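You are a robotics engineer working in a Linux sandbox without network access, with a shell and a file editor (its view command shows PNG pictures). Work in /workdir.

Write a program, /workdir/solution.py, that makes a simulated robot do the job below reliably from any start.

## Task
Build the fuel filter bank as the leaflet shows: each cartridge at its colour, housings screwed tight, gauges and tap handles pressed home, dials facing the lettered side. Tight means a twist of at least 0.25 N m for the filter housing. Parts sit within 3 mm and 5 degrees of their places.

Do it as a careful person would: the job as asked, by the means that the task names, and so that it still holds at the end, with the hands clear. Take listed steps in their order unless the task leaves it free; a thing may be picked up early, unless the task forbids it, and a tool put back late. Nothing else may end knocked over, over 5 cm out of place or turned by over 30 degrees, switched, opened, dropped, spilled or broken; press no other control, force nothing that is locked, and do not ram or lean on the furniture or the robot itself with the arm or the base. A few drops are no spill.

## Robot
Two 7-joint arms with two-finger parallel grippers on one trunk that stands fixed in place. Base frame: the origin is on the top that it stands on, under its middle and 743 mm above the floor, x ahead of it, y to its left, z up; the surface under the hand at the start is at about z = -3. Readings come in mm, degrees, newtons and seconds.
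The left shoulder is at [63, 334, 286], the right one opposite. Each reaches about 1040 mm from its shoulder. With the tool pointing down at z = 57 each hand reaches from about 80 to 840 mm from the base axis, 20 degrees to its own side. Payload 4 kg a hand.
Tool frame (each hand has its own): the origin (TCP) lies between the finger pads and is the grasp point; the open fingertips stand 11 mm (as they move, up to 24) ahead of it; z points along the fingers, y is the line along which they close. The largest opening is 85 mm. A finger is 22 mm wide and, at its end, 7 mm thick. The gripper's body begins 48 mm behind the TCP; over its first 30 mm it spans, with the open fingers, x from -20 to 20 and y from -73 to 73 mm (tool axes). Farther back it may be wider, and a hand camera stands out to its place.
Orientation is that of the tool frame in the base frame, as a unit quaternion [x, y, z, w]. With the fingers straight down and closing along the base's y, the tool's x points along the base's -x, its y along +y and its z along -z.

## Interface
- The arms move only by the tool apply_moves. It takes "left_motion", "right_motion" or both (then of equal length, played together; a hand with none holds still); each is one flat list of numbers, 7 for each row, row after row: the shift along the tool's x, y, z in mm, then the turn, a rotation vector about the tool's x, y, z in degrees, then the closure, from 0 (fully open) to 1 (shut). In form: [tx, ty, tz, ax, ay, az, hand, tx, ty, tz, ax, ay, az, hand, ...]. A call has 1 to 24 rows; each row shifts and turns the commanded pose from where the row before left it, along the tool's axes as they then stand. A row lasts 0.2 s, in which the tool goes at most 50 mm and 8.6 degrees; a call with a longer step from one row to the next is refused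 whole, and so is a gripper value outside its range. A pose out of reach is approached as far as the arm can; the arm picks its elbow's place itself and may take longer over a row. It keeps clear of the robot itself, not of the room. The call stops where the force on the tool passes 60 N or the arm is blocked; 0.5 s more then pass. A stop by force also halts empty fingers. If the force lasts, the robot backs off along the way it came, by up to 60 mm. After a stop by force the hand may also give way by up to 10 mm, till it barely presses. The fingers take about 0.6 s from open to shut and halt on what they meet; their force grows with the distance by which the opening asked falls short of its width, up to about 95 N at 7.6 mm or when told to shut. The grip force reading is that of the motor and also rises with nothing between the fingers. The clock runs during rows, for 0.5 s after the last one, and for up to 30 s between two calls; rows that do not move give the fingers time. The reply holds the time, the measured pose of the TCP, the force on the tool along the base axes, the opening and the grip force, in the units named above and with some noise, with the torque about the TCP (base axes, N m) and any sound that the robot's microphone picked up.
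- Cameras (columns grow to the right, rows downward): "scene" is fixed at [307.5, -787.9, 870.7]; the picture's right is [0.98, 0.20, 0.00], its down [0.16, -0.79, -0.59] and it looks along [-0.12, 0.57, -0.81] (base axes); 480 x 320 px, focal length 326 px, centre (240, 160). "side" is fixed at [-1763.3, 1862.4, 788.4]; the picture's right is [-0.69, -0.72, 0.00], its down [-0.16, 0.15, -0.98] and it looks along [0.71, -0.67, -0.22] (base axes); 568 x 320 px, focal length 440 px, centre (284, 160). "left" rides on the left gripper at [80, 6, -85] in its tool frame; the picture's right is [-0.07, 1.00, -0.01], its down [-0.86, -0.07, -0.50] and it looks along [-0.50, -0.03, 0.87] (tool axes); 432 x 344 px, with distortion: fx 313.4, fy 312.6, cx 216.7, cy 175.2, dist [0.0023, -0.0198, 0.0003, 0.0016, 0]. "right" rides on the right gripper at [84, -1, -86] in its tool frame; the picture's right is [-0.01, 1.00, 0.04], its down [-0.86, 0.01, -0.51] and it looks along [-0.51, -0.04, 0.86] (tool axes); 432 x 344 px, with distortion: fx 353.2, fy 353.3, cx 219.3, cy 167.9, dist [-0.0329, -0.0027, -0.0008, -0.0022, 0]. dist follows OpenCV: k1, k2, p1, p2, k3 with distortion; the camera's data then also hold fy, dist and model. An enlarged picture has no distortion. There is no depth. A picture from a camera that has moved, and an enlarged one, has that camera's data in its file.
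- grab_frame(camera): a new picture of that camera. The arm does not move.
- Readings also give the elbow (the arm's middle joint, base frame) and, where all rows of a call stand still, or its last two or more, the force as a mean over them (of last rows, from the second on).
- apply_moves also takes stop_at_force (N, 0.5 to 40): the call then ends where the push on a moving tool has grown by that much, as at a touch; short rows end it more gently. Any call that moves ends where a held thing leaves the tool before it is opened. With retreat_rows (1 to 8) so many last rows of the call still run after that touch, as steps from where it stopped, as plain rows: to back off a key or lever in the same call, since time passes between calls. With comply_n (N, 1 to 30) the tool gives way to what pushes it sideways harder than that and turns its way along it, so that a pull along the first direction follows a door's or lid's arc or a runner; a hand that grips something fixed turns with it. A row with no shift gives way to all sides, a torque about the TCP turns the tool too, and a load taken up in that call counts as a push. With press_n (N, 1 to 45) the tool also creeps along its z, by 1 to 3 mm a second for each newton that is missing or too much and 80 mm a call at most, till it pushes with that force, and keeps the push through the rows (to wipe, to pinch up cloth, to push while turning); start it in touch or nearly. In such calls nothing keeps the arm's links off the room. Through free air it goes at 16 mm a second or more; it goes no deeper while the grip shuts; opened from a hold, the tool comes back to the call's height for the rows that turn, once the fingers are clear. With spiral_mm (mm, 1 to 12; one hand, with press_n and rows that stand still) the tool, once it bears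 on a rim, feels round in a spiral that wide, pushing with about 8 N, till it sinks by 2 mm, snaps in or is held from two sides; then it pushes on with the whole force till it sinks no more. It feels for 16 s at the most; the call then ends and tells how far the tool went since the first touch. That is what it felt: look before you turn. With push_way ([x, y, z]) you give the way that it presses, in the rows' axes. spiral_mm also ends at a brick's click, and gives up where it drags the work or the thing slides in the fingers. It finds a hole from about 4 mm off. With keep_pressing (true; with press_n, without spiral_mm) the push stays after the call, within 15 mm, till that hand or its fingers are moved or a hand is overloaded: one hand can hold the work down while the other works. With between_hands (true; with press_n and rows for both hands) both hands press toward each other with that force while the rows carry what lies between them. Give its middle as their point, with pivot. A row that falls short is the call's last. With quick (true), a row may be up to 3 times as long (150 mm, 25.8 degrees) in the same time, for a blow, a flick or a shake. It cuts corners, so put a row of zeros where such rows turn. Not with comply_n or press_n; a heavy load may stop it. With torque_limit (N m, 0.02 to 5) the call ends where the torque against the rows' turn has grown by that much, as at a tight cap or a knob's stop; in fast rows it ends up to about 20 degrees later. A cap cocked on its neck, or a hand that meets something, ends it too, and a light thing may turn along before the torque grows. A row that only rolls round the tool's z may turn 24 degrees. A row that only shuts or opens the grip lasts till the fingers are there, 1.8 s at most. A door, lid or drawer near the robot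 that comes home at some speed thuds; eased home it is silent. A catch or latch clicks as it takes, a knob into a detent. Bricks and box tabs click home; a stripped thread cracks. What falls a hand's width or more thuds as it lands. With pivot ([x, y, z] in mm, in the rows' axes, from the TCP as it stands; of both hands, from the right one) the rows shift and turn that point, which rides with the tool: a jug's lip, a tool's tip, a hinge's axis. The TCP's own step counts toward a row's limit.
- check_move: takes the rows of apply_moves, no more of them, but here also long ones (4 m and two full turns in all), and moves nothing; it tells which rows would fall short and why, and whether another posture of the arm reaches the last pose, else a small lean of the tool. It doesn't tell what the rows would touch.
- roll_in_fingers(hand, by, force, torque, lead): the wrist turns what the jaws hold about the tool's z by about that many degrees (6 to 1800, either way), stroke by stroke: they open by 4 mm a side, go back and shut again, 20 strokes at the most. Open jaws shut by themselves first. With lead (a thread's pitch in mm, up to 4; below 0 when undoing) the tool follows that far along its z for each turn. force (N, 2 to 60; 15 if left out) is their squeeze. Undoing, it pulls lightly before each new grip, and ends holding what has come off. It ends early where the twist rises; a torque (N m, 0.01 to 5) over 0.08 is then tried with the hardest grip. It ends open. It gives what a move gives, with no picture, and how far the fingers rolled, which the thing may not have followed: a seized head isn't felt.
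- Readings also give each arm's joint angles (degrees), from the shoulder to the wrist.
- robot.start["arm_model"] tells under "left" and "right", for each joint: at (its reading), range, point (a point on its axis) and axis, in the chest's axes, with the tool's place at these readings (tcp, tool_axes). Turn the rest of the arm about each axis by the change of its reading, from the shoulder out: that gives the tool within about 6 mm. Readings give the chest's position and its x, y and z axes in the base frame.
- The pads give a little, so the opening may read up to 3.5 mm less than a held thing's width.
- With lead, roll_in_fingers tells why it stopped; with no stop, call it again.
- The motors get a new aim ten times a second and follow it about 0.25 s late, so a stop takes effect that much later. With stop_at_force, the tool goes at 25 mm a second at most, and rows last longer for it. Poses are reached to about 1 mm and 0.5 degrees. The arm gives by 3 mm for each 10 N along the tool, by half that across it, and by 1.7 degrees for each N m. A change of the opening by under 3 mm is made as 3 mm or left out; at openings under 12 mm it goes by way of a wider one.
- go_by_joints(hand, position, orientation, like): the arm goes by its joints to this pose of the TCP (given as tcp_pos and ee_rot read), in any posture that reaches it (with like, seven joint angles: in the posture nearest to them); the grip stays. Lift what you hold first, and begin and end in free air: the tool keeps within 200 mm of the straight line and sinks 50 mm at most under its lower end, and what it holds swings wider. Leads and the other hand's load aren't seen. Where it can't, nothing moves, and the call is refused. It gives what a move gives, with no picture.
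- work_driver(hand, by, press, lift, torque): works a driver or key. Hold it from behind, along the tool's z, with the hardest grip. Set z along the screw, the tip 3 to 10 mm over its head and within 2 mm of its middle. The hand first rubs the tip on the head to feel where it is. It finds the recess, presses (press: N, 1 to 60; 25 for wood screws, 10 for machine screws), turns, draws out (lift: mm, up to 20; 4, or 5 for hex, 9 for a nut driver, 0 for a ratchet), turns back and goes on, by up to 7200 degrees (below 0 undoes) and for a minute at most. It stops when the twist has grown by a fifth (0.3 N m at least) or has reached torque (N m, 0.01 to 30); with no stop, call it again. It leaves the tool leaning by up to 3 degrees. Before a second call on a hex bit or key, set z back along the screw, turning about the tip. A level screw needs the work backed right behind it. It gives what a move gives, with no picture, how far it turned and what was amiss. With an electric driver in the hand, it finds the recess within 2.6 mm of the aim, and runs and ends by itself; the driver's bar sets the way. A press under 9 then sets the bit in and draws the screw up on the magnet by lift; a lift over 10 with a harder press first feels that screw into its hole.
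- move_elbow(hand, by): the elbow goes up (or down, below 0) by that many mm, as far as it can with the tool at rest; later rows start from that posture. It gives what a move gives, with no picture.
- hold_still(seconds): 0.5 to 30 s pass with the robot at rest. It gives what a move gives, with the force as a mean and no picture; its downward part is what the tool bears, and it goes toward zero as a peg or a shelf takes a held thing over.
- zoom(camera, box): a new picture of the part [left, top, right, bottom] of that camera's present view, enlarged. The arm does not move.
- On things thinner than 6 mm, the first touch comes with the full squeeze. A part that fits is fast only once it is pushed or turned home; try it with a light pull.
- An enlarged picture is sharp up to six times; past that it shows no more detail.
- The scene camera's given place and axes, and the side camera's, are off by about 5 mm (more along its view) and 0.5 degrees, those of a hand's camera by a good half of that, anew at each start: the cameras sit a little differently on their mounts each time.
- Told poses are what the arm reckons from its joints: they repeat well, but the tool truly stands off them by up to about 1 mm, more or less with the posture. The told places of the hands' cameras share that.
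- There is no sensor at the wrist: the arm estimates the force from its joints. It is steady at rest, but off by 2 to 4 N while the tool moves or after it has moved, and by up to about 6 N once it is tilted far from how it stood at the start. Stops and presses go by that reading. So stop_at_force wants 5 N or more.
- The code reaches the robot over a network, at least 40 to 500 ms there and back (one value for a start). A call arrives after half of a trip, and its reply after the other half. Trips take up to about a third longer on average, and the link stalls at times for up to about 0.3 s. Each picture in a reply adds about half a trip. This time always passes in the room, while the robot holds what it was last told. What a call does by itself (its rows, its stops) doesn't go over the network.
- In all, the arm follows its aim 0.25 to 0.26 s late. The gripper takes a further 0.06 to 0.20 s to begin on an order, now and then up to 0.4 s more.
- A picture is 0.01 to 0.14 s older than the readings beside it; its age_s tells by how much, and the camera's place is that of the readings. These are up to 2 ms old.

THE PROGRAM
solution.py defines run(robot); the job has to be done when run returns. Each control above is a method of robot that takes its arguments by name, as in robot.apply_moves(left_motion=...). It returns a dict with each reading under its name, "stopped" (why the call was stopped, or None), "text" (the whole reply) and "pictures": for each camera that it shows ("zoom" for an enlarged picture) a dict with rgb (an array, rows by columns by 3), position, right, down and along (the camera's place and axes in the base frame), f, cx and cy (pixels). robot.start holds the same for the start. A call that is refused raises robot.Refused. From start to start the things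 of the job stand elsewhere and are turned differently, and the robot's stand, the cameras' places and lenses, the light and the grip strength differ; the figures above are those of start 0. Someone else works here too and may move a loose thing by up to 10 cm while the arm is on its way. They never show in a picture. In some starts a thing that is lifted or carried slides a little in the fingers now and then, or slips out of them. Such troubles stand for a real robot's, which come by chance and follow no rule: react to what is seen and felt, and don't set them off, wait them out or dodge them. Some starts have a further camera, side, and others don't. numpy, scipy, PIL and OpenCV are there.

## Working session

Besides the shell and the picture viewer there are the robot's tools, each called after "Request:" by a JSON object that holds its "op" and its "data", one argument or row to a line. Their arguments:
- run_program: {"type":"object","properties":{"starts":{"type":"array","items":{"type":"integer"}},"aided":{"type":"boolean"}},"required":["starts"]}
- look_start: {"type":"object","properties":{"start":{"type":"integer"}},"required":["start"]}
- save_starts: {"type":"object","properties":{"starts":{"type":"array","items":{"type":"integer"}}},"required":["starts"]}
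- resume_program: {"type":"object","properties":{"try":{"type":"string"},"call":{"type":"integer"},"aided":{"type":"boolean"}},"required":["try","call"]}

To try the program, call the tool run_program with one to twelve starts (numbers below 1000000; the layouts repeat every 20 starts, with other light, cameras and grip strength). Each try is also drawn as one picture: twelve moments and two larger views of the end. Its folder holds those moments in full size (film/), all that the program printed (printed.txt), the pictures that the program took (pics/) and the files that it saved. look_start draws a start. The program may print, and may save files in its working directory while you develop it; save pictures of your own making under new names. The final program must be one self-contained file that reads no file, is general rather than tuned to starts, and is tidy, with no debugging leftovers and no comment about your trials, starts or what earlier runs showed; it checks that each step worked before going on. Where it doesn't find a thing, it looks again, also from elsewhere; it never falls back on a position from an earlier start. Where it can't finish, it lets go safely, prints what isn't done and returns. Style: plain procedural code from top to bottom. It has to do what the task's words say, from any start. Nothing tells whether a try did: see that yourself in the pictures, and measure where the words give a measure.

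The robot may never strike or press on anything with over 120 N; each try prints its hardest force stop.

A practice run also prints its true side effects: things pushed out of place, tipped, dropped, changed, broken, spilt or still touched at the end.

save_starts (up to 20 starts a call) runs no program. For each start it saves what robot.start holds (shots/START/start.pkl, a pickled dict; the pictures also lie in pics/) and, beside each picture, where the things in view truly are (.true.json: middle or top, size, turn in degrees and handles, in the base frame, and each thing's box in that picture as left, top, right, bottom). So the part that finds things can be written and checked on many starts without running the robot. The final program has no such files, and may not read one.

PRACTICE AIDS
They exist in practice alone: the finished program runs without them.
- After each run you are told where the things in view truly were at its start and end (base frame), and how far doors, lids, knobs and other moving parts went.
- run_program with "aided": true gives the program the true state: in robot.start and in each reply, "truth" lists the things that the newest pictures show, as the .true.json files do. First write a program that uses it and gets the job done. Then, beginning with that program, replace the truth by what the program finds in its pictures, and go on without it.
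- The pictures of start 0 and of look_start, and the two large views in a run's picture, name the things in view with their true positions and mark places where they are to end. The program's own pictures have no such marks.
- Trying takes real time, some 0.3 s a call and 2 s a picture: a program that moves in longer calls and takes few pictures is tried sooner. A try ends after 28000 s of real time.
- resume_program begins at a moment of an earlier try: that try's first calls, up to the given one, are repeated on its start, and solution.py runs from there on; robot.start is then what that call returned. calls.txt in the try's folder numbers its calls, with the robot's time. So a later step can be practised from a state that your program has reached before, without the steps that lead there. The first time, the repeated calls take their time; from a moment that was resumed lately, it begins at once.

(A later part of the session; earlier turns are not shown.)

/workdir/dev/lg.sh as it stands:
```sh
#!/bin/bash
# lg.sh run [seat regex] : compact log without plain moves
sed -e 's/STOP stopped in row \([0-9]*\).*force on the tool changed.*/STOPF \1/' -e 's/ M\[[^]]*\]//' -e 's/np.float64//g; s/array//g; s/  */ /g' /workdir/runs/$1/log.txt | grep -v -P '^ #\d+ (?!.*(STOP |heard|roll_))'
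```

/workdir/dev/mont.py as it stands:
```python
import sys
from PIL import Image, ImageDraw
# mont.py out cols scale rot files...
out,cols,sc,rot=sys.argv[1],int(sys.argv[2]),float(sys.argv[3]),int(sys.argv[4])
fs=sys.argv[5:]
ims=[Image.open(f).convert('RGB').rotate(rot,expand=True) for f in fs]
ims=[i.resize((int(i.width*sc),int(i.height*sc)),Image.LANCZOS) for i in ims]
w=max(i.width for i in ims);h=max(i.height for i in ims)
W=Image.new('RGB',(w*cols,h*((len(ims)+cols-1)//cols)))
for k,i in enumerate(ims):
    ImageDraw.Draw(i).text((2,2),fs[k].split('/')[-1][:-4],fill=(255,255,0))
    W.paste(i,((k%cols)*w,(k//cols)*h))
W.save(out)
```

```bash
cd /workdir && bash dev/lg.sh 024_start36 | grep -v "LOG still" | cut -c1-200 | awk '/^SEAT 3 /{p=1} /^SEAT 6 /{p=0} /^SEAT 11 /{p=1} p' | head -120
```

```text
SEAT 3 ('tube', None) wall 1666
CHECKPOINT 3 call 376
 LOG PLAN ('tube', None) right 11 [ 372. -313. 34.] {'width': (17.6), 'open': (33.6), 'tilt': 0, 'spin': 105, 'top': 1}
 LOG confirm tube [ 372. -313. 34.] [0.85] [ 0.2 0.4 -0.2] [-0. 0. 0.]
 FIT in hand [ 0.11 -0.2 0.09 0.03 0.15 0. 0. 0. 0. ] [0.94]
 FIT in hand [-0.3 0.02 0.38 0.03 -0.02 0. 0. 0. 0. ] [0.95]
 FIT seat [-0.03 -0.21 0. ] [0.81]
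 LOG lowered tube [-0.2 0.3 -0.5]
 LOG pushed tube [-0.2 0.3 -0.4]
 LOG on seat tube [ 0.2 0.3 -1. ] [ 0.3 0.1 -0. ] 0.97
SEAT 4 ('tube', None) wall 1728
CHECKPOINT 4 call 406
 LOG PLAN ('tube', None) right 11 [ 378. -420. 34.] {'width': (17.6), 'open': (33.6), 'tilt': 0, 'spin': 195, 'top': 1}
 LOG confirm tube [ 378. -420. 34.] [0.92] [ 0.6 -0.8 -0.3] [0. 0. 0.]
 FIT in hand [-0.18 0.17 0.04 0.26 0.06 0.01 0. 0. 0. ] [0.94]
 FIT in hand [-0.32 0.04 0.47 -0.01 0.07 0.01 0. 0. 0. ] [0.89]
 FIT seat [0.18 0.1 0.06] [0.81]
 LOG lowered tube [-0.4 -0.2 -0.8]
 LOG pushed tube [-0.4 -0.2 -0.6]
 LOG on seat tube [ 0.1 0.3 -0.8] [0.3 0. 0.2] 0.97
SEAT 5 ('tube', None) wall 1780
CHECKPOINT 5 call 435
 LOG confirm tube [ 333. -160. -5.] [0.55, 0.36, 0.54, 0.49, 0.31, 0.64, 0.45, 0.42, 0.11, 0.16, 0.11, 0.44] [0.6 2.3 2.5] [-16. 2. 4.]
 LOG confirm tube [ 333. -158. -2.] [0.56, 0.36, 0.55, 0.45, 0.63, 0.26, 0.44, 0.28, 0.27, 0.24, 0.18, 0.31] [ 1.6 -1.7 2.8] [14. -0. -3.]
 LOG confirm plug [ 428. -172. 4.] [0.93] [ 0. 0. -1.] [-0. 0. 0.]
Setback with a tube: the left hand missed the plug.
 LOG confirm tube [ 335. -159. 1.] [0.53, 0.18, 0.3, 0.34, 0.31, 0.42, 0.28, 0.3, 0.25, 0.5, 0.08, 0.17] [-0.6 3.4 -0.1] [-0. 0. -0.]
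 LOG confirm tube [ 334. -156. 1.] [0.67, 0.18, 0.65, 0.59, 0.15, 0.34, 0.6, 0.61, 0.52, 0.44, 0.25, 0.23] [ 0.3 -3.6 0. ] [0. 0. 0.]
 LOG confirm plug [ 428. -172. 3.] [0.05, -0.04, -0.05, -0.04, -0.07, -0.06, -0.06, -0.09, -0.07, -0.1] [ 0.8 -1.8 -0.1] [-0. 0. 0.]
Setback with a tube: a part is no longer where it was.
 LOG candidate ('plug', None) [408. -77. 4.] 0.76
 LOG confirm tube [ 335. -159. 1.] [0.63, 0.62, 0.2, 0.55, 0.01, -0.02, 0.17, 0.09, 0.41, 0.5, -0.07, -0.09] [-4.2 -0.5 -0.1] [ 0. -0. -2.]
 LOG confirm tube [ 330. -160. 1.] [0.54, 0.55, 0.32, 0.71, 0.69, 0.48, 0.77, 0.78, 0.37, 0.32, 0.25, 0.14] [-2.7 -0.9 2.8] [ 11. -17. 3.]
 LOG confirm plug [ 220. -157. 4.] [0.85] [ 0.2 -0.1 -0.6] [0. 0. 0.]
 FIT in hand [ 0.2 0. -0.87 0.1 0.62 -0.01 0. 0. 0. ] [0.84]
 LOG confirm tube [ 328. -161. 3.] [0.76, 0.8, 0.83, 0.75, 0.73, 0.53, 0.62, 0.7] [-0.3 4.6 -0.1] [0. 0. 1.]
 LOG confirm tube [ 327. -156. 3.] [0.61, 0.54, 0.6, 0.53, 0.59, 0.44, 0.59, 0.53, 0.64, 0.21, 0.64, 0.5] [ 0.6 -4.6 -0.1] [ 0. 0. -1.]
 LOG candidate ('tube', None) [ 288. -184. 5.] 0.73
 LOG confirm tube [ 288. -184. 5.] [0.39, 0.29, 0.33, 0.24, 0.31, 0.26, 0.21, 0.62, 0.26, 0.29, 0.22, -0.03] [-0.5 0.1 5.9] [ 1. -18. -1.]
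 LOG confirm tube [ 288. -184. 10.] [0.61, 0.61, 0.62, 0.65, 0.44, 0.36, 0.43, 0.45, 0.52, 0.29, 0.53, 0.15] [-0.5 -0.3 2.2] [1. 1. 1.]
 LOG confirm tube [ 287. -184. 13.] [0.7, 0.7, 0.65, 0.56, 0.43, 0.42, 0.45, 0.8, 0.5, 0.67, 0.58, 0.35] [ 2.2 -0.5 3.7] [ -1. -12. 1.]
 LOG confirm tube [ 289. -185. 16.] [0.24, 0.24, 0.21, 0.24, 0.17, 0.18, 0.4, 0.05, 0.07, -0.0, 0.23, 0.17] [ 4.6 -0.3 4.3] [ 2. 29. -6.]
Setback with a tube: a part is no longer where it was.
 LOG tray [0.41 0.42 0.27 0.4 0.18 0.26] [([ 288., -371.]), ([ 288., -368.]), ([ 271., -371.]), ([ 291., -368.]), ([ 131., -383.]), ([ 265., -404.])]
 LOG tray scale 1.033387936482826 [ 288.03 -370.02 0.5 ] -89.392011506695
 LOG candidate ('tube', None) [ 384. -369. 34.] 0.69
 LOG PLAN ('tube', None) right 9 [ 384. -369. 34.] {'width': (17.6), 'open': (33.6), 'tilt': 0, 'spin': 45, 'top': 1}
 LOG confirm tube [ 384. -369. 34.] [0.84] [ 0.2 0.1 -0.2] [-0. -0. 0.]
 FIT in hand [-0.09 0.23 0.37 -0.03 0.09 0. 0. 0. 0. ] [0.95]
 FIT in hand [-0.04 0.03 0.02 -0.01 -0.11 -0. 0. 0. 0. ] [0.97]
 FIT seat [-0.05 -0.04 0.04] [0.85]
 LOG lowered tube [ 0.2 0. -0. ]
 LOG pushed tube [ 0.2 0. -0. ]
 LOG on seat tube [ 0.1 0.3 -0.6] [0.4 0. 0.1] 0.96
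SEAT 11 ('plug', None) wall 2509
CHECKPOINT 11 call 752
 LOG PLAN ('plug', None) left 136 [408. -77. 4.] {'width': (12.0), 'open': (28.0), 'tilt': 180, 'spin': 315, 'top': 0, 'rank': 1.0}
 LOG confirm plug [408. -77. 4.] [0.55, 0.55, 0.54, 0.48, 0.55, 0.55, 0.43, 0.43, 0.43, 0.43] [-0.1 -1. -0.6] [ 0. -0. 0.]
 FIT in hand [-0.66 -0.23 0.05 -0.05 -1.37 -0. 0. 0. 0. ] [0.56]
 FIT in hand [-0.06 0.03 0.18 -0.15 0.12 -0.01 0. 0. 0. ] [0.58]
 LOG handover 0.52 [-0.4 1.6 -1.1]
 FIT in hand [-0.18 0.05 0.21 -0.1 0.57 0. 0. 0. 0. ] [0.71]
 FIT in hand [-7.44 0.03 9.96 -0.01 13.87 0.01 0. 0. 0. ] [0.8]
 FIT in hand [ 0.09 -0.02 -0.22 0.41 -1.45 0.02 0.09 0.05 -0.03] [0.62 0.65]
 FIT seat [-0.14 0.11 -0.05] [0.83]
 FIT seat [-0.01 0.09 -0. ] [1.]
 LOG lowered plug [ 0.7 0.5 11.6]
 LOG pushed plug [5.5 1.7 9.9]
 FIT in hand [-7.65 0.04 8.56 0.02 14.85 0.01 0. 0. 0. ] [0.76]
 FIT in hand [-0.17 -0.05 -1.35 0.07 -0.11 -0.01 0.12 -0.06 -0.04] [0.58 0.54]
 FIT in hand [-7.03 0.05 9.55 0.09 14.87 -0.01 0. 0. 0. ] [0.8]
 FIT in hand [ 0.21 -0.04 -0.47 0.02 0.2 0. 0.19 -0.14 0.03] [0.49 0.54]
 FIT seat [-0.2 -0.1 -0.07] [0.8]
 FIT seat [-0.07 -0.2 0. ] [0.99]
 LOG lowered plug [ 0.4 0.6 12. ]
 LOG pushed plug [ 2.8 6.1 11.7]
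 FIT in hand [-0.4 0.07 0.68 -0.1 -0.14 0.01 0. 0. 0. ] [0.64]
 FIT in hand [-0.07 0.03 0.11 -0.05 -0.53 -0. 0.08 -0.03 -0.02] [0.58 0.5 ]
 FIT in hand [-7.11 0.07 9.88 0.08 15.19 -0.01 0. 0. 0. ] [0.81]
 FIT in hand [-0.01 0.05 -0.02 0.5 -0.46 0.02 -0.02 0.1 -0.08] [0.55 0.58]
 FIT seat [-0.04 -0. -0.05] [0.74]
 FIT seat [-0.1 -0.15 0.01] [0.99]
 LOG lowered plug [-0. 0.4 11.9]
 LOG pushed plug [ 5. 3.2 11.8]
 FIT in hand [-7.23 0.07 10.11 0.07 15.44 -0.01 0. 0. 0. ] [0.78]
 FIT in hand [-0.03 0.03 0.11 0.58 -0.4 -0.01 -0.08 0.13 -0.08] [0.52 0.58]
Setback with a plug: the plug does not go into its seat.
 LOG PLAN ('plug', None) left 26 [150. -15. 4.] {'width': (14.5), 'open': (30.5), 'tilt': 0, 'spin': 225, 'top': 1}
 LOG confirm plug [150. -15. 4.] [0.55, 0.34, 0.43, 0.49, 0.45, 0.34, 0.43, 0.43, 0.44, 0.11] [-1.3 -0.3 -0.7] [-0. -0. 0.]
 FIT in hand [-0.6 0.09 0.05 -0.08 0.79 -0.02 0. 0. 0. ] [0.71]
 FIT in hand [-3.92 0.2 3.69 -0.12 9.4 -0. 0. 0. 0. ] [0.87]
 FIT in hand [-3.92 0.2 3.69 -0.12 9.4 -0. 0. 0. 0. ] [0.87]
 FIT in hand [-0.07 0.1 0.1 -0.06 0.12 -0.05 0. 0. 0. ] [0.85]
 FIT seat [-0.1 0.22 -0.02] [0.82]
 FIT seat [-0.11 -0.23 0.01] [0.69]
 LOG lowered plug [ 0.8 -0.5 8. ]
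 LOG pushed plug [ 3.2 -3. 7.5]
 FIT in hand [-3.72 0.3 4.05 -0.11 5.38 -0.14 0. 0. 0. ] [0.85]
 FIT in hand [-1.34 0.17 0.18 -0.06 3.18 -0.06 0.04 -0.08 0.1 ] [0.52 0.27]
Setback with a plug: the plug is not clearly seen in the fingers.
 LOG PLAN ('plug', None) left 27 [150. -15. 2.] {'width': (14.5), 'open': (30.5), 'tilt': 0, 'spin': 330, 'top': 1}
 LOG confirm plug [150. -15. 2.] [0.58, 0.48, 0.46, 0.5, 0.42, 0.49, 0.05, 0.45, 0.46, 0.46] [0.9 3. 0.4] [ 0. -0. -0.]
 FIT in hand [-0.2 0.02 -0.41 0.02 0.5 -0.01 0. 0. 0. ] [0.72]
 FIT in hand [-3.87 0.21 3.66 -0.14 10.73 0.03 0. 0. 0. ] [0.83]
 FIT in hand [-0.13 0.02 -0.05 -0.08 1.64 -0.01 -0.25 0.02 -0.19] [0.58 0.39]
 FIT seat [-0.32 0.13 -0.04] [0.79]
 FIT seat [-0.1 -0.11 0.01] [1.]
 LOG lowered plug [ 0.8 -0.4 10.7]
 LOG pushed plug [ 3.3 -1.3 9.3]
 FIT in hand [-4.15 0.24 3.26 -0.13 8.81 0.01 0. 0. 0. ] [0.77]
 FIT in hand [ 0.04 -0.09 -1.19 -0.06 1.02 -0. 0.05 -0.08 -0.13] [0.68 0.45]
 FIT in hand [-0.27 0.05 0.45 -0. -0.42 0. 0. 0. 0. ] [0.65]
 FIT seat [-0.27 0.14 -0.04] [0.85]
 FIT seat [-0.14 0.13 0.01] [1.]
 LOG lowered plug [ 0.4 -0.7 10.5]
 LOG pushed plug [ 5.2 -4.5 10. ]
 FIT in hand [-0.18 0.03 0.07 0.06 -0.45 -0. 0. 0. 0. ] [0.66]
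 FIT in hand [ 0.32 -0.11 -0.84 -0.31 0.53 0.03 0.02 -0.1 -0.16] [0.65 0.5 ]
 FIT in hand [-3.72 0.26 4.03 -0.12 8.54 0.03 0. 0. 0. ] [0.79]
 FIT in hand [ 0.46 -0.06 -0.87 -0.18 -2.76 -0.02 0.12 -0.05 -0.07] [0.53 0.63]
```

```bash
cd /workdir && ls runs/024_start36/fits | awk -F_ '$1>=752' | head -24 | tr '\n' ' '; python dev/mont.py v/a.png 4 0.9 0 $(ls runs/024_start36/fits | awk -F_ '$1>=752' | head -12 | sed 's#^#runs/024_start36/fits/#')
```

```text
0761_confirm.png 0769_043_inhand.png 0775_044_inhand.png 0788_045_inhand.png 0793_046_inhand.png 0798_047_inhand.png 0798_048_seat.png 0798_049_seat.png 0809_050_inhand.png 0815_051_inhand.png 0818_052_inhand.png 0824_053_inhand.png 0824_054_seat.png 0824_055_seat.png 0835_056_inhand.png 0841_057_inhand.png 0844_058_inhand.png 0850_059_inhand.png 0850_060_seat.png 0850_061_seat.png 0861_062_inhand.png 0867_063_inhand.png 0882_confirm.png 0890_064_inhand.png 
```

View /workdir/v/a.png

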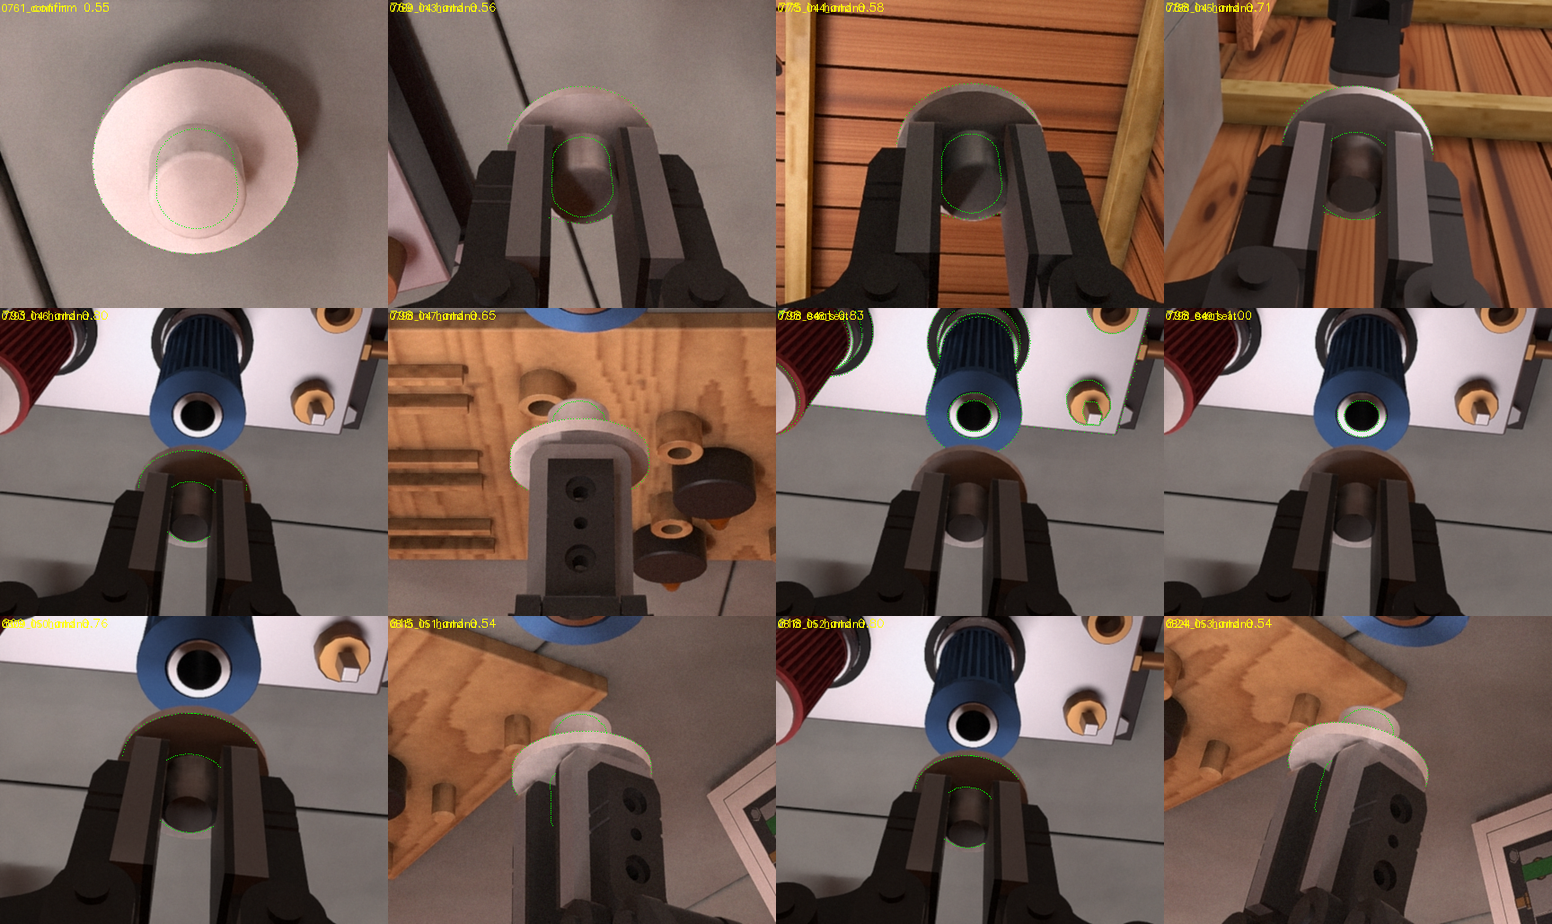

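```bash
cd /workdir && bash dev/lg.sh 024_start36 | grep -v "LOG still" | cut -c1-200 | awk '/^SEAT 0 /{exit} {print}' | head -70; sed -n 60,136p src/p1_shapes.py
```

```text
 LOG pads [-1.82 -1.46 -2.26 0. -0.01 -0.02] [0.97 0.99 0.99] 20
 LOG pads [-2.89 4.14 2.64 -0.03 0.01 0. ] [0.94 0.88 0.97] 20
 LOG bank [0.61 0.61 0.61 0.61 0.61 0.61] [([286., -16.]), ([286., -16.]), ([286., -16.]), ([286., -16.]), ([286., -16.]), ([286., -16.])]
 LOG bank scale 1.0361615355519824 [285.87 -15.9 25.93] -91.34408150057251
 LOG pads [-1.77 -1.51 -2.39 -0. 0.01 0.01] [0.99 0.99 0.99 1. ] 20
 LOG pads [-2.89 4.17 2.63 -0.05 0.08 -0.06] [0.87 0.97 0.88 0.99] 20
 FIT calibrate [-0.54 0.48 0.13 -0.02 0.01 0.12 0. -1.9 -1.63 -2.33 -0.08 0.05 -0.03 -3.21 3.82 2.78 -0.25 0.22 -0.11] [0.83 0.81 0.86 0.84 0.88 0.92 0.93 0.95 0.88 0.92 0.9 0.99 0.99 0.98 1. 0.89 0.9
 LOG tray [0.47 0.46 0.46 0.47 0.45 0.27] [([ 287., -369.]), ([ 286., -369.]), ([ 289., -370.]), ([ 286., -369.]), ([ 289., -370.]), ([ 283., -373.])]
 LOG tray scale 1.0310570058237254 [ 286.15 -368.68 0.36] -89.9180646896027
 LOG leaflet [0.78 0.72 0.72 0.55 0.74 0.73] [([ 495., -102.]), ([494., -82.]), ([494., -92.]), ([ 499., -106.]), ([ 497., -131.]), ([495., -92.])]
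 LOG leaflet scale 1.0602403105105305 [ 494.74 -102.49 -8.76] -87.02712241377361
 LOG labels [((0.6210526315789474), ('blue', 'red', 'yellow')), ((0.8526315789473684), ('yellow', 'red', 'blue'))]
 LOG labels [((0.6210526315789474), ('blue', 'red', 'yellow')), ((0.8526315789473684), ('yellow', 'red', 'blue'))]
 LOG labels [((0.6210526315789474), ('blue', 'red', 'yellow')), ((0.8842105263157896), ('yellow', 'red', 'blue'))]
Looking again: the bank's labels cannot be read.
 LOG bank [0.63 0.63 0.63 0.63 0.63 0.63] [([286., -15.]), ([286., -15.]), ([286., -15.]), ([286., -15.]), ([286., -15.]), ([286., -15.])]
 LOG bank scale 1.0361810828881537 [286.39 -15.39 26.1 ] -91.21963825749705
 LOG pads [-1.8 -1.49 -2.43 -0. 0.02 -0.01] [0.98 0.96 1. 0.99] 20
 LOG pads [-2.86 4.21 2.52 -0.05 0.08 -0.06] [0.88 0.97 0.89 0.99] 20
 FIT calibrate [ 0.05 0.04 0.09 -0.03 0.03 0.01 -0. -1.88 -1.58 -2.38 -0.06 0.05 -0.04 -3.27 3.85 2.68 -0.25 0.24 -0.15] [0.84 0.83 0.86 0.85 0.88 0.92 0.93 0.95 0.88 0.92 0.9 0.79 0.85 0.82 0.89 0.88
 LOG tray [0.47 0.49 0.48 0.49 0.48 0.24] [([ 287., -369.]), ([ 289., -369.]), ([ 290., -369.]), ([ 289., -369.]), ([ 290., -369.]), ([ 275., -365.])]
 LOG tray scale 1.0327587480319456 [ 286.82 -368.69 0.5 ] -89.84791978000007
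 LOG leaflet [0.5 0.51 0.52 0.39 0.48 0.45] [([ 496., -110.]), ([ 495., -102.]), ([494., -82.]), ([ 497., -131.]), ([495., -92.]), ([495., -99.])]
 LOG leaflet scale 0.9557299900969433 [494.19 -82.14 -8.62] -86.97153536958425
 LOG labels [((0.5578947368421052), ('blue', 'red', 'yellow')), ((0.9789473684210526), ('yellow', 'red', 'blue'))]
 LOG candidate ('cartridge', 'blue') [209. 141. 25.] 0.93
 LOG candidate ('cartridge', 'red') [384. 303. 25.] 0.92
 LOG candidate ('cartridge', 'yellow') [250. 362. 25.] 0.86
 LOG candidate ('ring', None) [ 197. -446. 10.] 0.85
 LOG candidate ('ring', None) [ 196. -299. 10.] 0.85
 LOG candidate ('handle', 'red') [192. 263. -1.] 0.84
 LOG candidate ('ring', None) [ 197. -368. 10.] 0.83
 LOG candidate ('plug', None) [ 428. -172. 4.] 0.81
 LOG candidate ('plug', None) [180. -65. 4.] 0.8
 LOG candidate ('handle', 'green') [138. 268. -1.] 0.75
 LOG candidate ('plug', None) [ 220. -157. 4.] 0.73
 LOG candidate ('gauge', None) [ 326. -461. 10.] 0.72
 LOG candidate ('housing', None) [376. 241. 16.] 0.7
 LOG candidate ('gauge', None) [ 345. -383. 10.] 0.7
 LOG candidate ('tube', None) [ 378. -420. 34.] 0.69
 LOG candidate ('housing', None) [459. 464. 16.] 0.61
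 LOG confirm housing [459. 464. 16.] [0.91, 0.83, 0.88] [-0.3 -0.2 -0.5] [0. 0. 0.]
 LOG candidate ('housing', None) [500. 239. 16.] 0.61
 LOG confirm housing [500. 239. 16.] [0.79, 0.37, 0.79, 0.78, 0.74, 0.74, 0.75, 0.7, 0.7, 0.68, 0.63, 0.68, 0.23] [ 0.2 -0.2 -0.2] [-0. 0. -0.]
 LOG candidate ('tube', None) [ 372. -313. 34.] 0.59
 LOG confirm tube [ 372. -313. 34.] [0.87] [-0.3 -0.1 -0.1] [ 0. -0. 0.]
 LOG candidate ('tube', None) [340. 122. 30.] 0.14
 LOG candidate ('tube', None) [ 314. -189. 25.] 0.14
 LOG candidate ('tube', None) [ 331. -187. 25.] 0.13
 LOG candidate ('tube', None) [339. 40. 30.] 0.13
 LOG candidate ('tube', None) [335. -83. 30.] 0.11
 LOG candidate ('tube', None) [ 357. -434. 34.] 0.11
 LOG candidate ('tube', None) [ 335. -171. 60.] 0.11
 LOG candidate ('tube', None) [227. 122. 25.] 0.11
 LOG candidate ('tube', None) [336. -30. 30.] 0.09
 LOG candidate ('tube', None) [ 270. -452. 34.] 0.08
 LOG tray [0.47 0.47 0.47 0.46 0.41 0.21] [([ 287., -370.]), ([ 287., -370.]), ([ 287., -370.]), ([ 288., -369.]), ([ 289., -371.]), ([ 274., -364.])]
 LOG tray scale 1.0386948390621267 [ 286.74 -369.77 0.5 ] -89.71909975095511
 LOG candidate ('tube', None) [287. 153. 0.] 0.57
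 LOG confirm tube [287. 153. 0.] [0.52, 0.32, 0.42, 0.49, 0.49, 0.42, 0.27, 0.38, 0.03, 0.25, 0.08, 0.2] [-3. 1. -0.] [-0. -0. -0.]
 LOG confirm tube [284. 154. 0.] [0.58, 0.58, 0.56, 0.49, 0.49, 0.5, 0.15, 0.46, 0.46, 0.12, 0.47, 0.0] [ 0.2 -2.1 -0. ] [-0. -0. -0.]
 LOG candidate ('tube', None) [ 331. -155. -5.] 0.57
 LOG confirm tube [ 331. -155. -5.] [0.7, 0.35, 0.69, 0.62, 0.38, 0.77, 0.59, 0.58, 0.5, 0.45, 0.56, 0.49] [1.3 0.6 2.9] [-17. -0. -1.]
 LOG confirm tube [ 332. -155. -2.] [0.32, 0.23, 0.42, 0.34, 0.54, 0.23, 0.34, 0.29, 0.31, 0.02, 0.45, 0.27] [ 2.9 -0.6 2.3] [17. 1. 1.]
 LOG candidate ('tube', None) [ 331. -155. -5.] 0.53
 LOG confirm tube [ 331. -155. -5.] [0.33, 0.31, 0.59, 0.25, 0.2, 0.5, 0.56, 0.59, 0.26, 0.09, 0.47, 0.43] [ 2.2 -2.8 0. ] [-0. -0. 0.]
 LOG confirm tube [ 333. -158. -5.] [0.68, 0.33, 0.67, 0.6, 0.31, 0.49, 0.62, 0.62, 0.36, 0.53, 0.26, 0.21] [-0.1 -2.1 0. ] [-0. 0. 0.]


# ---------------------------------------------------------------- the hand, in the tool's frame

FULL_OPENING = 85.2


def tip_reach(opening):
    """How far the fingertips stand ahead of the TCP: the fingers swing forward as they shut."""
    return np.sqrt(57.15 ** 2 - (opening / 2 - 5.5) ** 2) - 32.5


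def hand_shape(opening):
    tip, gap = tip_reach(opening), opening / 2
    shape = [rod(38, -310, -100), block((0, 0, -75), (20, 42, 27)), block((-45, 0, -102), (12, 18, 19)),
             block((65, 0, -112), (32, 8, 16)), block((86, 0, -97), (18, 20, 19)), block((55, 0, -155), (26, 47, 14))]
    for side in (-1, 1):
        shape += [block((0, side * (gap + 3.4), tip - 20), (11, 3.4, 18)),
                  block((0, side * (gap + 3.4), tip - 2), (8.5, 3.4, 2)),
                  block((0, side * (gap + 10), tip - 23), (8, 3.4, 16.5)),
                  block((0, side * (gap + 16), tip - 50), (19.5, 16, 12)),
                  block((0, side * (gap / 5 + 45), tip - 82), (14, 20, 22))]
    return shape


def pad_edges():
    """The outlines of the fully open pads, and the seams between their rubber and metal."""
    a = np.radians(np.arange(0, 91, 15))
    face = [(side * x, z) for side in (-1, 1)
            for x, z in [(10.9, -25.7), *zip(6.3 + 4.6 * np.cos(a), 6.4 + 4.6 * np.sin(a))]]
    edges = []
    for side in (-1, 1):
        for corners in ([(x, side * y, z) for x, z in face for y in (42.6, 49.26)],
                        [(10.9, side * 44.18, z) for z in (-24.7, 7)]):
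            edges.append(dict(block((0, 0, 0), (0, 0, 0)), corners=np.array(corners)))
    return edges


def skin(shape):
    """Points spread over the surface of a shape."""
    points = []
    for solid in shape:
        half = solid["half"]
        grid = np.array(list(itertools.product(
            *[np.linspace(-1, 1, 2 + int(2 * h / np.clip(half.min() + 4, 8, 20))) for h in half])))
        grid = grid[np.abs(grid).max(1) == 1]
        if solid["round"]:
            grid[:, :2] = unit(grid[:, :2]) * np.abs(grid[:, :2]).max(1)[:, None]
        points.append(apply(solid["pose"], grid * half))
    return np.vstack(points)


@functools.cache
def hand_skin(opening):
    return skin(hand_shape(opening))


def clearance(points, solids, limit):
    """The least distance between the points and the solids, counted up to limit."""
    if not solids:
        return limit
    poses, halves = np.array([s["pose"] for s in solids]), np.array([s["half"] for s in solids])
    extents = (np.abs(poses[:, :3, :3]) * halves[:, None]).sum(2)
    apart = np.maximum(points.min(0) - poses[:, :3, 3], poses[:, :3, 3] - points.max(0)) - extents
    return min([limit] + [distance(solids[i], points).min() for i in np.flatnonzero(apart.max(1) < limit)])


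def shape_of(part, pose=None):
    return placed(W["shapes"][part["kind"]], part["pose"] if pose is None else pose)


def obstacles(but=None):
    """All that stands on the bench, except one part and what the hands hold."""
    parts = [p for p in W["parts"] if p is not but and all(p is not held for held in W["held"].values())]
    return STAND + W["fixtures"] + W["tray"] + [solid for part in parts for solid in shape_of(part)]
```

```bash
cd /workdir && cat src/p4a_scan.py src/p4b_find.py
```

```text
# ---------------------------------------------------------------- searching pictures for shapes

# Ranges of log(red / green), log(blue / green) and log brightness, all measured against the bench's grey.
PAINTS = {
    "red": ((0.5, 3), (-0.75, 0.3), (-9, 9)),
    "yellow": ((0.0, 0.42), (-3, -0.55), (-9, 9)),
    "blue": ((-2, -0.08), (0.22, 3), (-9, 9)),
    "green": ((-3, -0.33), (-2, 0.1), (-9, 9)),
    "moss": ((-0.5, -0.06), (-0.35, 0.06), (-9, 9)),
    "amber": ((0.03, 0.4), (-0.5, -0.05), (-9, 9)),
    "brass": ((0.08, 0.9), (-3, -0.4), (-9, 9)),
    "tan": ((0.09, 0.9), (-3, -0.12), (-9, 9)),
    "white": ((-0.1, 0.2), (-0.22, 0.15), (0.08, 9)),
    "paper": ((0.02, 0.35), (-0.3, 0.06), (-0.3, 9)),
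    "steel": ((-0.1, 0.25), (-0.25, 0.15), (-9, 9)),
    "dark": ((-0.15, 0.4), (-0.45, 0.25), (-9, -0.08)),
    "black": ((-0.3, 0.4), (-0.4, 0.3), (-9, -0.8)),
}
DIRECTIONS = 8


def tint_of(view):
    red, green, blue = np.log(cv2.GaussianBlur(view["rgb"].astype(np.float32), (0, 0), 0.8) + 8).transpose(2, 0, 1)
    return np.dstack([red - green, blue - green, green])


def learn_grey(views):
    """Takes the commonest colour in each camera's views as the bench's grey."""
    for hand in {view["hand"] for view in views}:
        tints = np.vstack([tint_of(view)[:200:5, ::5, :2].reshape(-1, 2) for view in views if view["hand"] == hand])
        grey = np.median(tints, axis=0)
        W["grey"][hand] = np.median(tints[norm(tints - grey) < 0.12], axis=0)


def prepare(view, screens=()):
    """Adds maps to a view: what the robot and the screens leave seen, where each paint is, and edges by their direction."""
    hidden = np.pad(np.zeros(view["size"][::-1] - 2, np.uint8), 1, constant_values=1)
    for solid in screens_in(view, STAND + list(screens)):
        local = skin([solid])
        uv = pixels(view, local[local[:, 2] > 10])
        if len(uv) > 2:
            cv2.fillConvexPoly(hidden, cv2.convexHull(uv.astype(np.int32)), 1)
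    view["seen"] = cv2.dilate(hidden, np.ones((7, 7))) == 0
    tint = tint_of(view) - np.r_[W["grey"][view["hand"]], 0]
    grey = view["seen"] & (norm(tint[..., :2]) < 0.08)
    tint[..., 2] -= np.median(tint[grey, 2] if grey.mean() > 0.05 else tint[..., 2])
    view["paints"] = np.array([((tint > low) & (tint < high)).all(-1) for low, high in map(np.transpose, PAINTS.values())])
    dx, dy = view["slopes"]
    edges = []
    for angle in np.arange(DIRECTIONS, dtype=np.float32) * np.float32(np.pi / DIRECTIONS):
        across, along = norm(dx * np.cos(angle) + dy * np.sin(angle)), norm(dx * np.sin(angle) - dy * np.cos(angle))
        strength = np.maximum(across - along, 0) ** 2
        edges.append((255 * strength / (strength + 16) * view["seen"]).astype(np.uint8))
    view["edges"] = [np.array([cv2.dilate(layer, np.ones((size, size))) for layer in edges]) for size in (1, 3, 5)]
    return view


def tally(view, maps, layers, points):
    """The mean of the maps' layers at those points of each set that are seen, and the share that is seen."""
    u, v = np.moveaxis(np.clip(project(view, points) + 0.5, 0, view["size"] - 1).astype(int), -1, 0)
    seen = view["seen"][v, u]
    return (maps[layers, v, u] * seen).sum(-1) / np.maximum(seen.sum(-1), 1), seen.mean(-1)


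def paint_match(view, probes, pose, spots=np.zeros((1, 3))):
    layers = [list(PAINTS).index(paint) for paint, _ in probes]
    return tally(view, view["paints"], layers, apply(pose, [point for _, point in probes]) + spots[:, None])


def edge_match(view, shape, pose, spots=np.zeros((1, 3)), slack=0, count=200):
    boundless = dict(view, centre=np.array([5000, 5000]), size=np.array([10000, 10000]))
    points, normals = outline(shape, inv(eye_of(view)) @ pose, boundless, [])
    if not len(points):
        return np.zeros(len(spots)), np.zeros(len(spots))
    chosen = np.linspace(0, len(points) - 1, min(count, len(points))).astype(int)
    layers = np.rint(heading(normals[chosen].T) * DIRECTIONS / 180).astype(int) % DIRECTIONS
    match, seen = tally(view, view["edges"][slack], layers, apply(pose, points[chosen]) + spots[:, None])
    return match / 255, seen


def spots_under(view, uv, heights):
    """Where the rays through these pixels come down to these heights."""
    eye = eye_of(view)
    rays = np.column_stack([(uv - view["centre"]) / view["f"], np.ones(len(uv))]) @ eye[:3, :3].T
    return eye[:3, 3] + rays * ((heights - eye[2, 3]) / np.minimum(rays[:, 2], -0.05))[:, None]


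def scan(view, shape, probes, rests, spots):
    """Tries the shape in each resting pose at each spot. Returns the best (score, pose) of each cell and rest."""
    found = []
    for rest in rests:
        paint, seen = paint_match(view, probes, rest, spots)
        good = (paint >= 0.6) & (seen >= 0.6)
        paint, near = paint[good], spots[good]
        cells = np.floor(near[:, :2] / 90) @ (1, 1000)
        for inside in (cells == number for number in np.unique(cells)):
            middle = near[inside].mean(0)
            edge, seen = edge_match(view, shape, shift(*middle) @ rest, near[inside] - middle, 1, 48)
            scores = edge * (1 + paint[inside]) / 2 * (seen >= 0.75)
            for _ in range(3):
                best = np.argmax(scores)
                if scores[best] > 0.3:
                    found.append((scores[best], shift(*near[inside][best]) @ rest))
                    scores[norm(near[inside] - near[inside][best]) < 15] = 0
    return found


def pooled(matches):
    """The mean of (match, share seen) pairs from several views, by what each has seen."""
    return sum(match * seen for match, seen in matches) / (0.1 + sum(seen for _, seen in matches))


def likeness(views, shape, probes, pose):
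    """How well edges and colours agree with the shape at this pose, from 0 to 1, over the views that show it."""
    pairs = [(edge_match(view, shape, pose), paint_match(view, probes, pose)) for view in views]
    return float(np.sum(pooled([(edge * paint, seen * probed) for (edge, seen), (paint, probed) in pairs])))


def grid(xs, ys, z):
    return np.array(list(itertools.product(xs, ys, [z])), float)


def floor_under(points):
    """The height of the bench, the tray or the bank under each point."""
    heights = np.full(np.shape(points)[:-1], W["bench"])
    for solid in W["bank_tops"] + W["tray"][:1]:
        over = distance(solid, points * (1, 1, 0) + solid["pose"][:3, 3] * UP) < 0
        heights = np.where(over, np.maximum(heights, solid["pose"][2, 3] + solid["half"][2]), heights)
    return heights


# ---------------------------------------------------------------- finding the bank, the tray and the leaflet

# Search widths of fits, in pixels.
FINE = (8, 5, 3, 2, 2)
WIDE = (16, 12) + FINE


def showing(views, shape, pose, share):
    return [view for view in views if edge_match(view, shape, pose)[1][0] > share]


def slide_to_fit(views, shape, pose, spread):
    """Fits the place, the heading and the scale of a thing that stands level."""
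    def moved(values):
        return pose @ shift(*values[:3]) @ turn(z=values[3]) @ magnify(1 + values[4])

    terms = [(shape, view, lambda values, eye=inv(eye_of(view)): eye @ moved(values), screens_in(view, STAND))
             for view in showing(views, shape, pose, 0.1)]
    return moved(fit(terms, spread, FINE)[0])


def find_fixture(name, views, plates, shape, probes, rests, spots, spread):
    """The pose and scale of a large thing: searched for by its paint and its plates, then fitted with its shape."""
    found = []
    for rest in rests:
        ahead = spots
        for probe in (probes[::3], probes):
            ahead = ahead[pooled([paint_match(view, probe, rest, ahead) for view in views]) > 0.4]
        if len(ahead):
            middle = np.median(ahead, axis=0)
            scores = pooled([edge_match(view, plates, shift(*middle) @ rest, ahead - middle, 2, 60) for view in views])
            scores *= 1 + pooled([paint_match(view, probes, rest, ahead) for view in views])
            found.append((scores.max(), shift(*ahead[np.argmax(scores)]) @ rest))
    poses = [slide_to_fit(views, shape, pose, spread) for _, pose in sorted(found, key=lambda item: -item[0])[:6]]
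    scores = [likeness(views, shape, probes, pose) for pose in poses]
    log(name, np.round(scores, 2), [np.round(p[:2, 3]) for p in poses])
    require(max(scores, default=0) > 0.25, f"the {name} is not seen")
    pose = slide_to_fit(views, shape, poses[np.argmax(scores)], spread)
    scale = norm(pose[:3, 0])
    log(name, "scale", scale, pose[:3, 3], heading(pose[:3, 0]))
    return pose @ magnify(1 / scale), scale


def find_bank(views):
    probes = ([("tan", at[:3, 3] + (side, 0, 9)) for at in TAPS + SOCKETS for side in (-7, 7)]
              + [("dark", (x, y, -29.4)) for x in (-80, 80) for y in (-50, 50)]
              + [("steel", (x, 0, 0)) for x in (-110, 110)])
    rests = [turn(z=spin) @ magnify(scale) @ shift(z=BANK_HEIGHT)
             for spin in range(-117, -62, 3) for scale in np.arange(0.9, 1.24, 0.04)]
    spots = grid(range(140, 440, 5), range(-480, 481, 5), W["bench"])
    W["bank"], W["scale"] = find_fixture("bank", views, BANK_PLATES, BANK_EDGES, probes, rests, spots, (5, 5, 6, 2, 0.04))


def pad_term(view, error):
    """A term for fit() that lays the open pads on a view; error(parameters) is how the camera sits off its place."""
    mount = np.mean(W["mounts"][view["hand"]], axis=0)
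    return pad_edges(), view, lambda values: inv(error(values)) @ mount, []


def calibrate_on_pads(views):
    """A first measure of how a camera sits, from its views of its own finger pads."""
    terms, spread = [pad_term(view, six) for view in views], (3, 3, 4, 0.1, 0.1, 0.3)
    across, along = np.arange(-7.5, 8, 2.5), range(-12, 13, 3)
    tries = [fit(terms, spread, (16, 12, 8, 5, 3), (*offset, 0, 0, 0))
             for offset in itertools.product(across, across, along)]
    tries = [fit(terms, spread, FINE, values) for values, _ in sorted(tries, key=lambda t: -sum(t[1]))[:20]]
    values, shares = max(tries, key=lambda t: sum(t[1]))
    log("pads", np.round(values, 2), np.round(shares, 2), sum(norm(t[0] - values) < 0.5 for t in tries))
    W["lens_error"][views[0]["hand"]] = six(values)


def calibrate(views, pad_views):
    """Fits the bank's pose and scale and how each camera sits, to views of the bank and of the finger pads."""
    bank = W["bank"] @ magnify(W["scale"])
    errors = {"left": lambda values: six(values[7:13]), "right": lambda values: six(values[13:19])}

    def bank_at(values):
        return bank @ six(values) @ magnify(1 + values[6])

    terms = [(BANK_EDGES, view, lambda values, v=view: inv(v["told"] @ errors[v["hand"]](values)) @ bank_at(values),
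              screens_in(view, STAND)) for view in showing(views, BANK_EDGES, bank, 0.25)]
    terms += [pad_term(view, errors[view["hand"]]) for view in pad_views]
    guess = np.concatenate([np.zeros(7)] + [np.r_[e[:3, 3], turn_of(e)] for e in map(W["lens_error"].get, HANDS)])
    spread = (5, 5, 8, 0.05, 0.05, 2, 0.04) + (3, 3, 4, 0.3, 0.3, 0.3) * 2
    values, shares = fit(terms, spread, (8, 8) + FINE, guess)
    note("calibrate", terms, values, shares)
    require(np.median(shares) > 0.55, "the bank is not clearly seen")
    W["lens_error"] = {hand: errors[hand](values) for hand in HANDS}
    W["scale"] = norm(bank_at(values)[:3, 0])
    W["bank"] = bank_at(values) @ magnify(1 / W["scale"])
    W["bench"] = W["bank"][2, 3] - BANK_HEIGHT * W["scale"]
    W["shapes"] = {kind: scaled(shape, W["scale"]) for kind, shape in SHAPES.items()}


def surroundings(right, left):
    """Walls for the arms to keep inside of: behind the bench and at its two ends."""
    return [block((840, 0, 500), (100, 1500, 900))] + [block((300, y, 500), (900, 100, 900))
                                                       for y in (right - 100, left + 100)]


def find_tray(views):
    wood = [("tan", (x, y, 0)) for x in (-90, 0, 90) for y in (-50, 60)]
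    rests = [turn(z=spin) @ magnify(W["scale"]) @ shift(z=TRAY_HEIGHT) for spin in range(-135, -44, 3)]
    spots = grid(range(110, 560, 4), W["bank"][1, 3] + np.arange(-640, 640, 4), W["bench"])
    pose, size = find_fixture("tray", views, TRAY[:1], TRAY[:6], wood, rests, spots, (5, 5, 0.01, 2, 0.01))
    W["tray"] = placed(scaled(TRAY, size), pose)


def follow_tray(views):
    """Brings the place of the loose tray up to date, if these views show enough of it."""
    views = showing(views, W["tray"][:1], np.eye(4), 0.6)
    if views:
        with contextlib.suppress(Setback):
            find_tray(views)


def find_leaflet(views):
    margin = [("paper", apply(LEAFLET[0]["pose"], (x, -137, 0))) for x in range(-180, 181, 72)]
    rests = [turn(z=spin) @ magnify(size) for spin in range(-112, -67, 2) for size in (0.94, 1, 1.06, 1.12)]
    spots = grid(range(400, 640, 4), W["bank"][1, 3] + np.arange(-240, 240, 5), W["bench"])
    pose, size = find_fixture("leaflet", views, LEAFLET[:1], LEAFLET[:1], margin, rests, spots, (5, 5, 0.01, 2, 0.03))
    W["leaflet"] = placed(scaled(LEAFLET, size), pose)


# ---------------------------------------------------------------- finding the parts

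PART_LIST = {("ring", None): 3, ("tube", None): 3, ("cartridge", "yellow"): 1, ("cartridge", "red"): 1,
             ("cartridge", "blue"): 1, ("plug", None): 3, ("housing", None): 3, ("handle", "red"): 1,
             ("handle", "green"): 1, ("gauge", None): 2}

# The ways in which each kind can rest on a flat top: its turn about x and y, and the turn about the vertical
# after which it looks the same again. The rare ones come of a fall.
USUAL_RESTS = {"ring": [(0, 0, 1)], "tube": [(0, 0, 1)], "cartridge": [(0, 0, 1)], "plug": [(0, 0, 1)],
               "housing": [(0, 0, 1), (90, 0, 360)], "handle": [(0, 0, 180), (180, 0, 180), (90, 0, 360)],
               "gauge": [(90, 0, 360)]}
RARE_RESTS = {"ring": [], "tube": [(90, 0, 180)], "cartridge": [(90, 0, 180)],
              "plug": [(180, 0, 1), (45, 0, 360), (131.5, 0, 360)], "housing": [(180, 0, 1)], "handle": [(0, 46, 360)],
              "gauge": [(-90, 0, 360), (0, 69, 360), (0, 0, 180)]}


def height_of(kind):
    return corners_of(W["shapes"][kind])[:, 2].max()


def middle_of(part):
    return apply(part["pose"], (0, 0, height_of(part["kind"]) / 2))


def sort_of(thing):
    return thing["kind"], thing["colour"]


def swapped(part):
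    """The part's pose with its ends swapped."""
    return part["pose"] @ shift(z=height_of(part["kind"])) @ turn(x=180)


def resting_poses(kind, rare):
    """For each way of resting, the poses with the part's middle at the origin, and the height of that middle."""
    for x, y, period in USUAL_RESTS[kind] + RARE_RESTS[kind] * rare:
        pose = turn(x, y) @ shift(z=-height_of(kind) / 2)
        step = 15 if kind in ("plug", "handle") else 7.5
        yield ([turn(z=spin) @ pose for spin in np.arange(0, period, step)],
               -corners_of(placed(W["shapes"][kind], pose))[:, 2].min())


def probes_of(kind, colour, pose):
    """Points of a part, and the paint that is seen in their direction."""
    def circle(paint, z, radius):
        return [(paint, apply(turn(z=spin), (radius, 0, z))) for spin in range(0, 360, 90)]

    def along_top(paint, heights):
        return [(paint, apply(shift(z=z) @ turn(z=spin), 23 * pose[2, :3])) for z in heights for spin in (-25, 25)]

    upright, face_up = abs(pose[2, 2]) > 0.9, pose[2, 1] < -0.7
    probes = {"ring": circle("dark", 2.5, 22.2),
              "tube": (circle("black", 65, 1.5) if upright else circle("steel", 20, 3)) + circle("steel", 55, 7),
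              "cartridge": circle(colour, 12, 11.5) + circle(colour, 60, 11.5),
              "plug": circle("white", 13, 11) + circle("white", 18, 2),
              "housing": (circle("amber", 98, 11) + circle("amber", 50, 20) + circle("moss", 82, 23.5) if upright else
                          along_top("moss", (3, 12, 82, 88)) + along_top("amber", (20, 50, 95))),
              "handle": circle(colour, 6, 3) + [(colour, (x, 0, 19)) for x in (-17, -8, 8, 17)],
              "gauge": [("brass", (0, 0, z)) for z in (3, 7, 11, 15)] + circle("steel" if face_up else "dark", 42, 7)}
    return [(paint, np.array(point) * W["scale"]) for paint, point in probes[kind]]


def beside(part):
    """The solids round a part that rise above its foot."""
    centre, foot = middle_of(part), corners_of(shape_of(part))[:, 2].min()
    return [solid for solid in obstacles(but=part)
            if distance(solid, centre) < 350 and corners_of([solid])[:, 2].max() > foot + 1.5]


def refine(part, views, spread, reaches, start=None):
    """The pose near the part's, or near start, that fits the views best, and how well it fits the worst of them."""
    start, centre = part["pose"] if start is None else start, middle_of(part)
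    others = beside(part)
    terms = [(W["shapes"][part["kind"]], view,
              lambda values, eye=inv(eye_of(view)): eye @ nudge(start, values, centre),
              screens_in(view, others)) for view in views]
    values, shares = fit(terms, spread, reaches)
    return nudge(start, values, centre), min(shares, default=0)


def busy_pixels(view, paint, size):
    """Pixels with this paint and with edges of most directions within size pixels of them."""
    window = np.ones((size // 2 | 1,) * 2)
    maps = [view["paints"][list(PAINTS).index(paint)] & view["seen"], *(view["edges"][0] > 153)]
    near = [cv2.dilate(layer[::2, ::2].astype(np.uint8), window) for layer in maps]
    return 2 * np.argwhere((near[0] > 0) & (sum(near[1:]) > 4) & view["seen"][::2, ::2])[:, ::-1]


def overlap(part, solids):
    """How deep the part would stick in these solids."""
    axis = apply(part["pose"], np.linspace(0, height_of(part["kind"]), 9)[:, None] * UP)
    return -clearance(np.vstack([skin(shape_of(part)), axis]), solids, 0.0)


def candidates(kind, colour, views, rare=False, near=None, within=1e4):
    """Parts of this sort that the views may show, each with a score."""
    shape, found = W["shapes"][kind], []
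    for view in views:
        size = int(1.2 * max(height_of(kind), 50) * view["f"] / eye_of(view)[2, 3])
        uv = busy_pixels(view, probes_of(kind, colour, np.eye(4))[0][0], size)
        for rests, height in resting_poses(kind, rare):
            floors = floor_under(spots_under(view, uv, W["bench"] + height + 5))
            if kind == "ring":
                floors += RAIL_HEIGHT * W["scale"] * (np.abs(floors - W["bench"] - TRAY_HEIGHT * W["scale"]) < 2)
            spots = spots_under(view, uv, floors + height)
            spots = spots[(np.abs(spots[:, :2] - (330, W["bank"][1, 3])) < (380, 730)).all(1)]
            spots = spots if near is None else spots[norm(spots - near) < within]
            found += scan(view, shape, probes_of(kind, colour, rests[0]), rests, spots)
    parts, tried = [], []
    for _, pose in sorted(found, key=lambda item: -item[0]):
        part = {"kind": kind, "colour": colour, "pose": pose, "done": False, "tried": []}
        rivals = [other for other in tried if norm(middle_of(other) - middle_of(part)) < 14]
        if len(rivals) > 3 or any(norm(turn_of(inv(other["pose"]) @ pose)) < 25 for other in rivals):
            continue
        tried.append(dict(part))
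        if overlap(part, W["fixtures"] + W["tray"]) > 7.5:
            continue
        seeing = [view for view in views if in_picture(view, project(view, middle_of(part)))]
        seeing = showing(seeing, shape, pose, 0.6)
        options = [(refine(part, seeing, spread, (4, 3, 2, 2))[0], handicap)
                   for spread, handicap in (((3, 3, 0.3, 0.3, 0.3, 6), 0), ((3, 3, 5, 6, 6, 6), 0.04))]
        scores = [likeness(seeing, shape, probes_of(kind, colour, p), p) - handicap for p, handicap in options]
        parts.append(dict(part, pose=options[np.argmax(scores)][0], score=max(scores)))
        if len(parts) >= 2 + 6 * rare + 5 * PART_LIST[kind, colour]:
            break
    return parts
```

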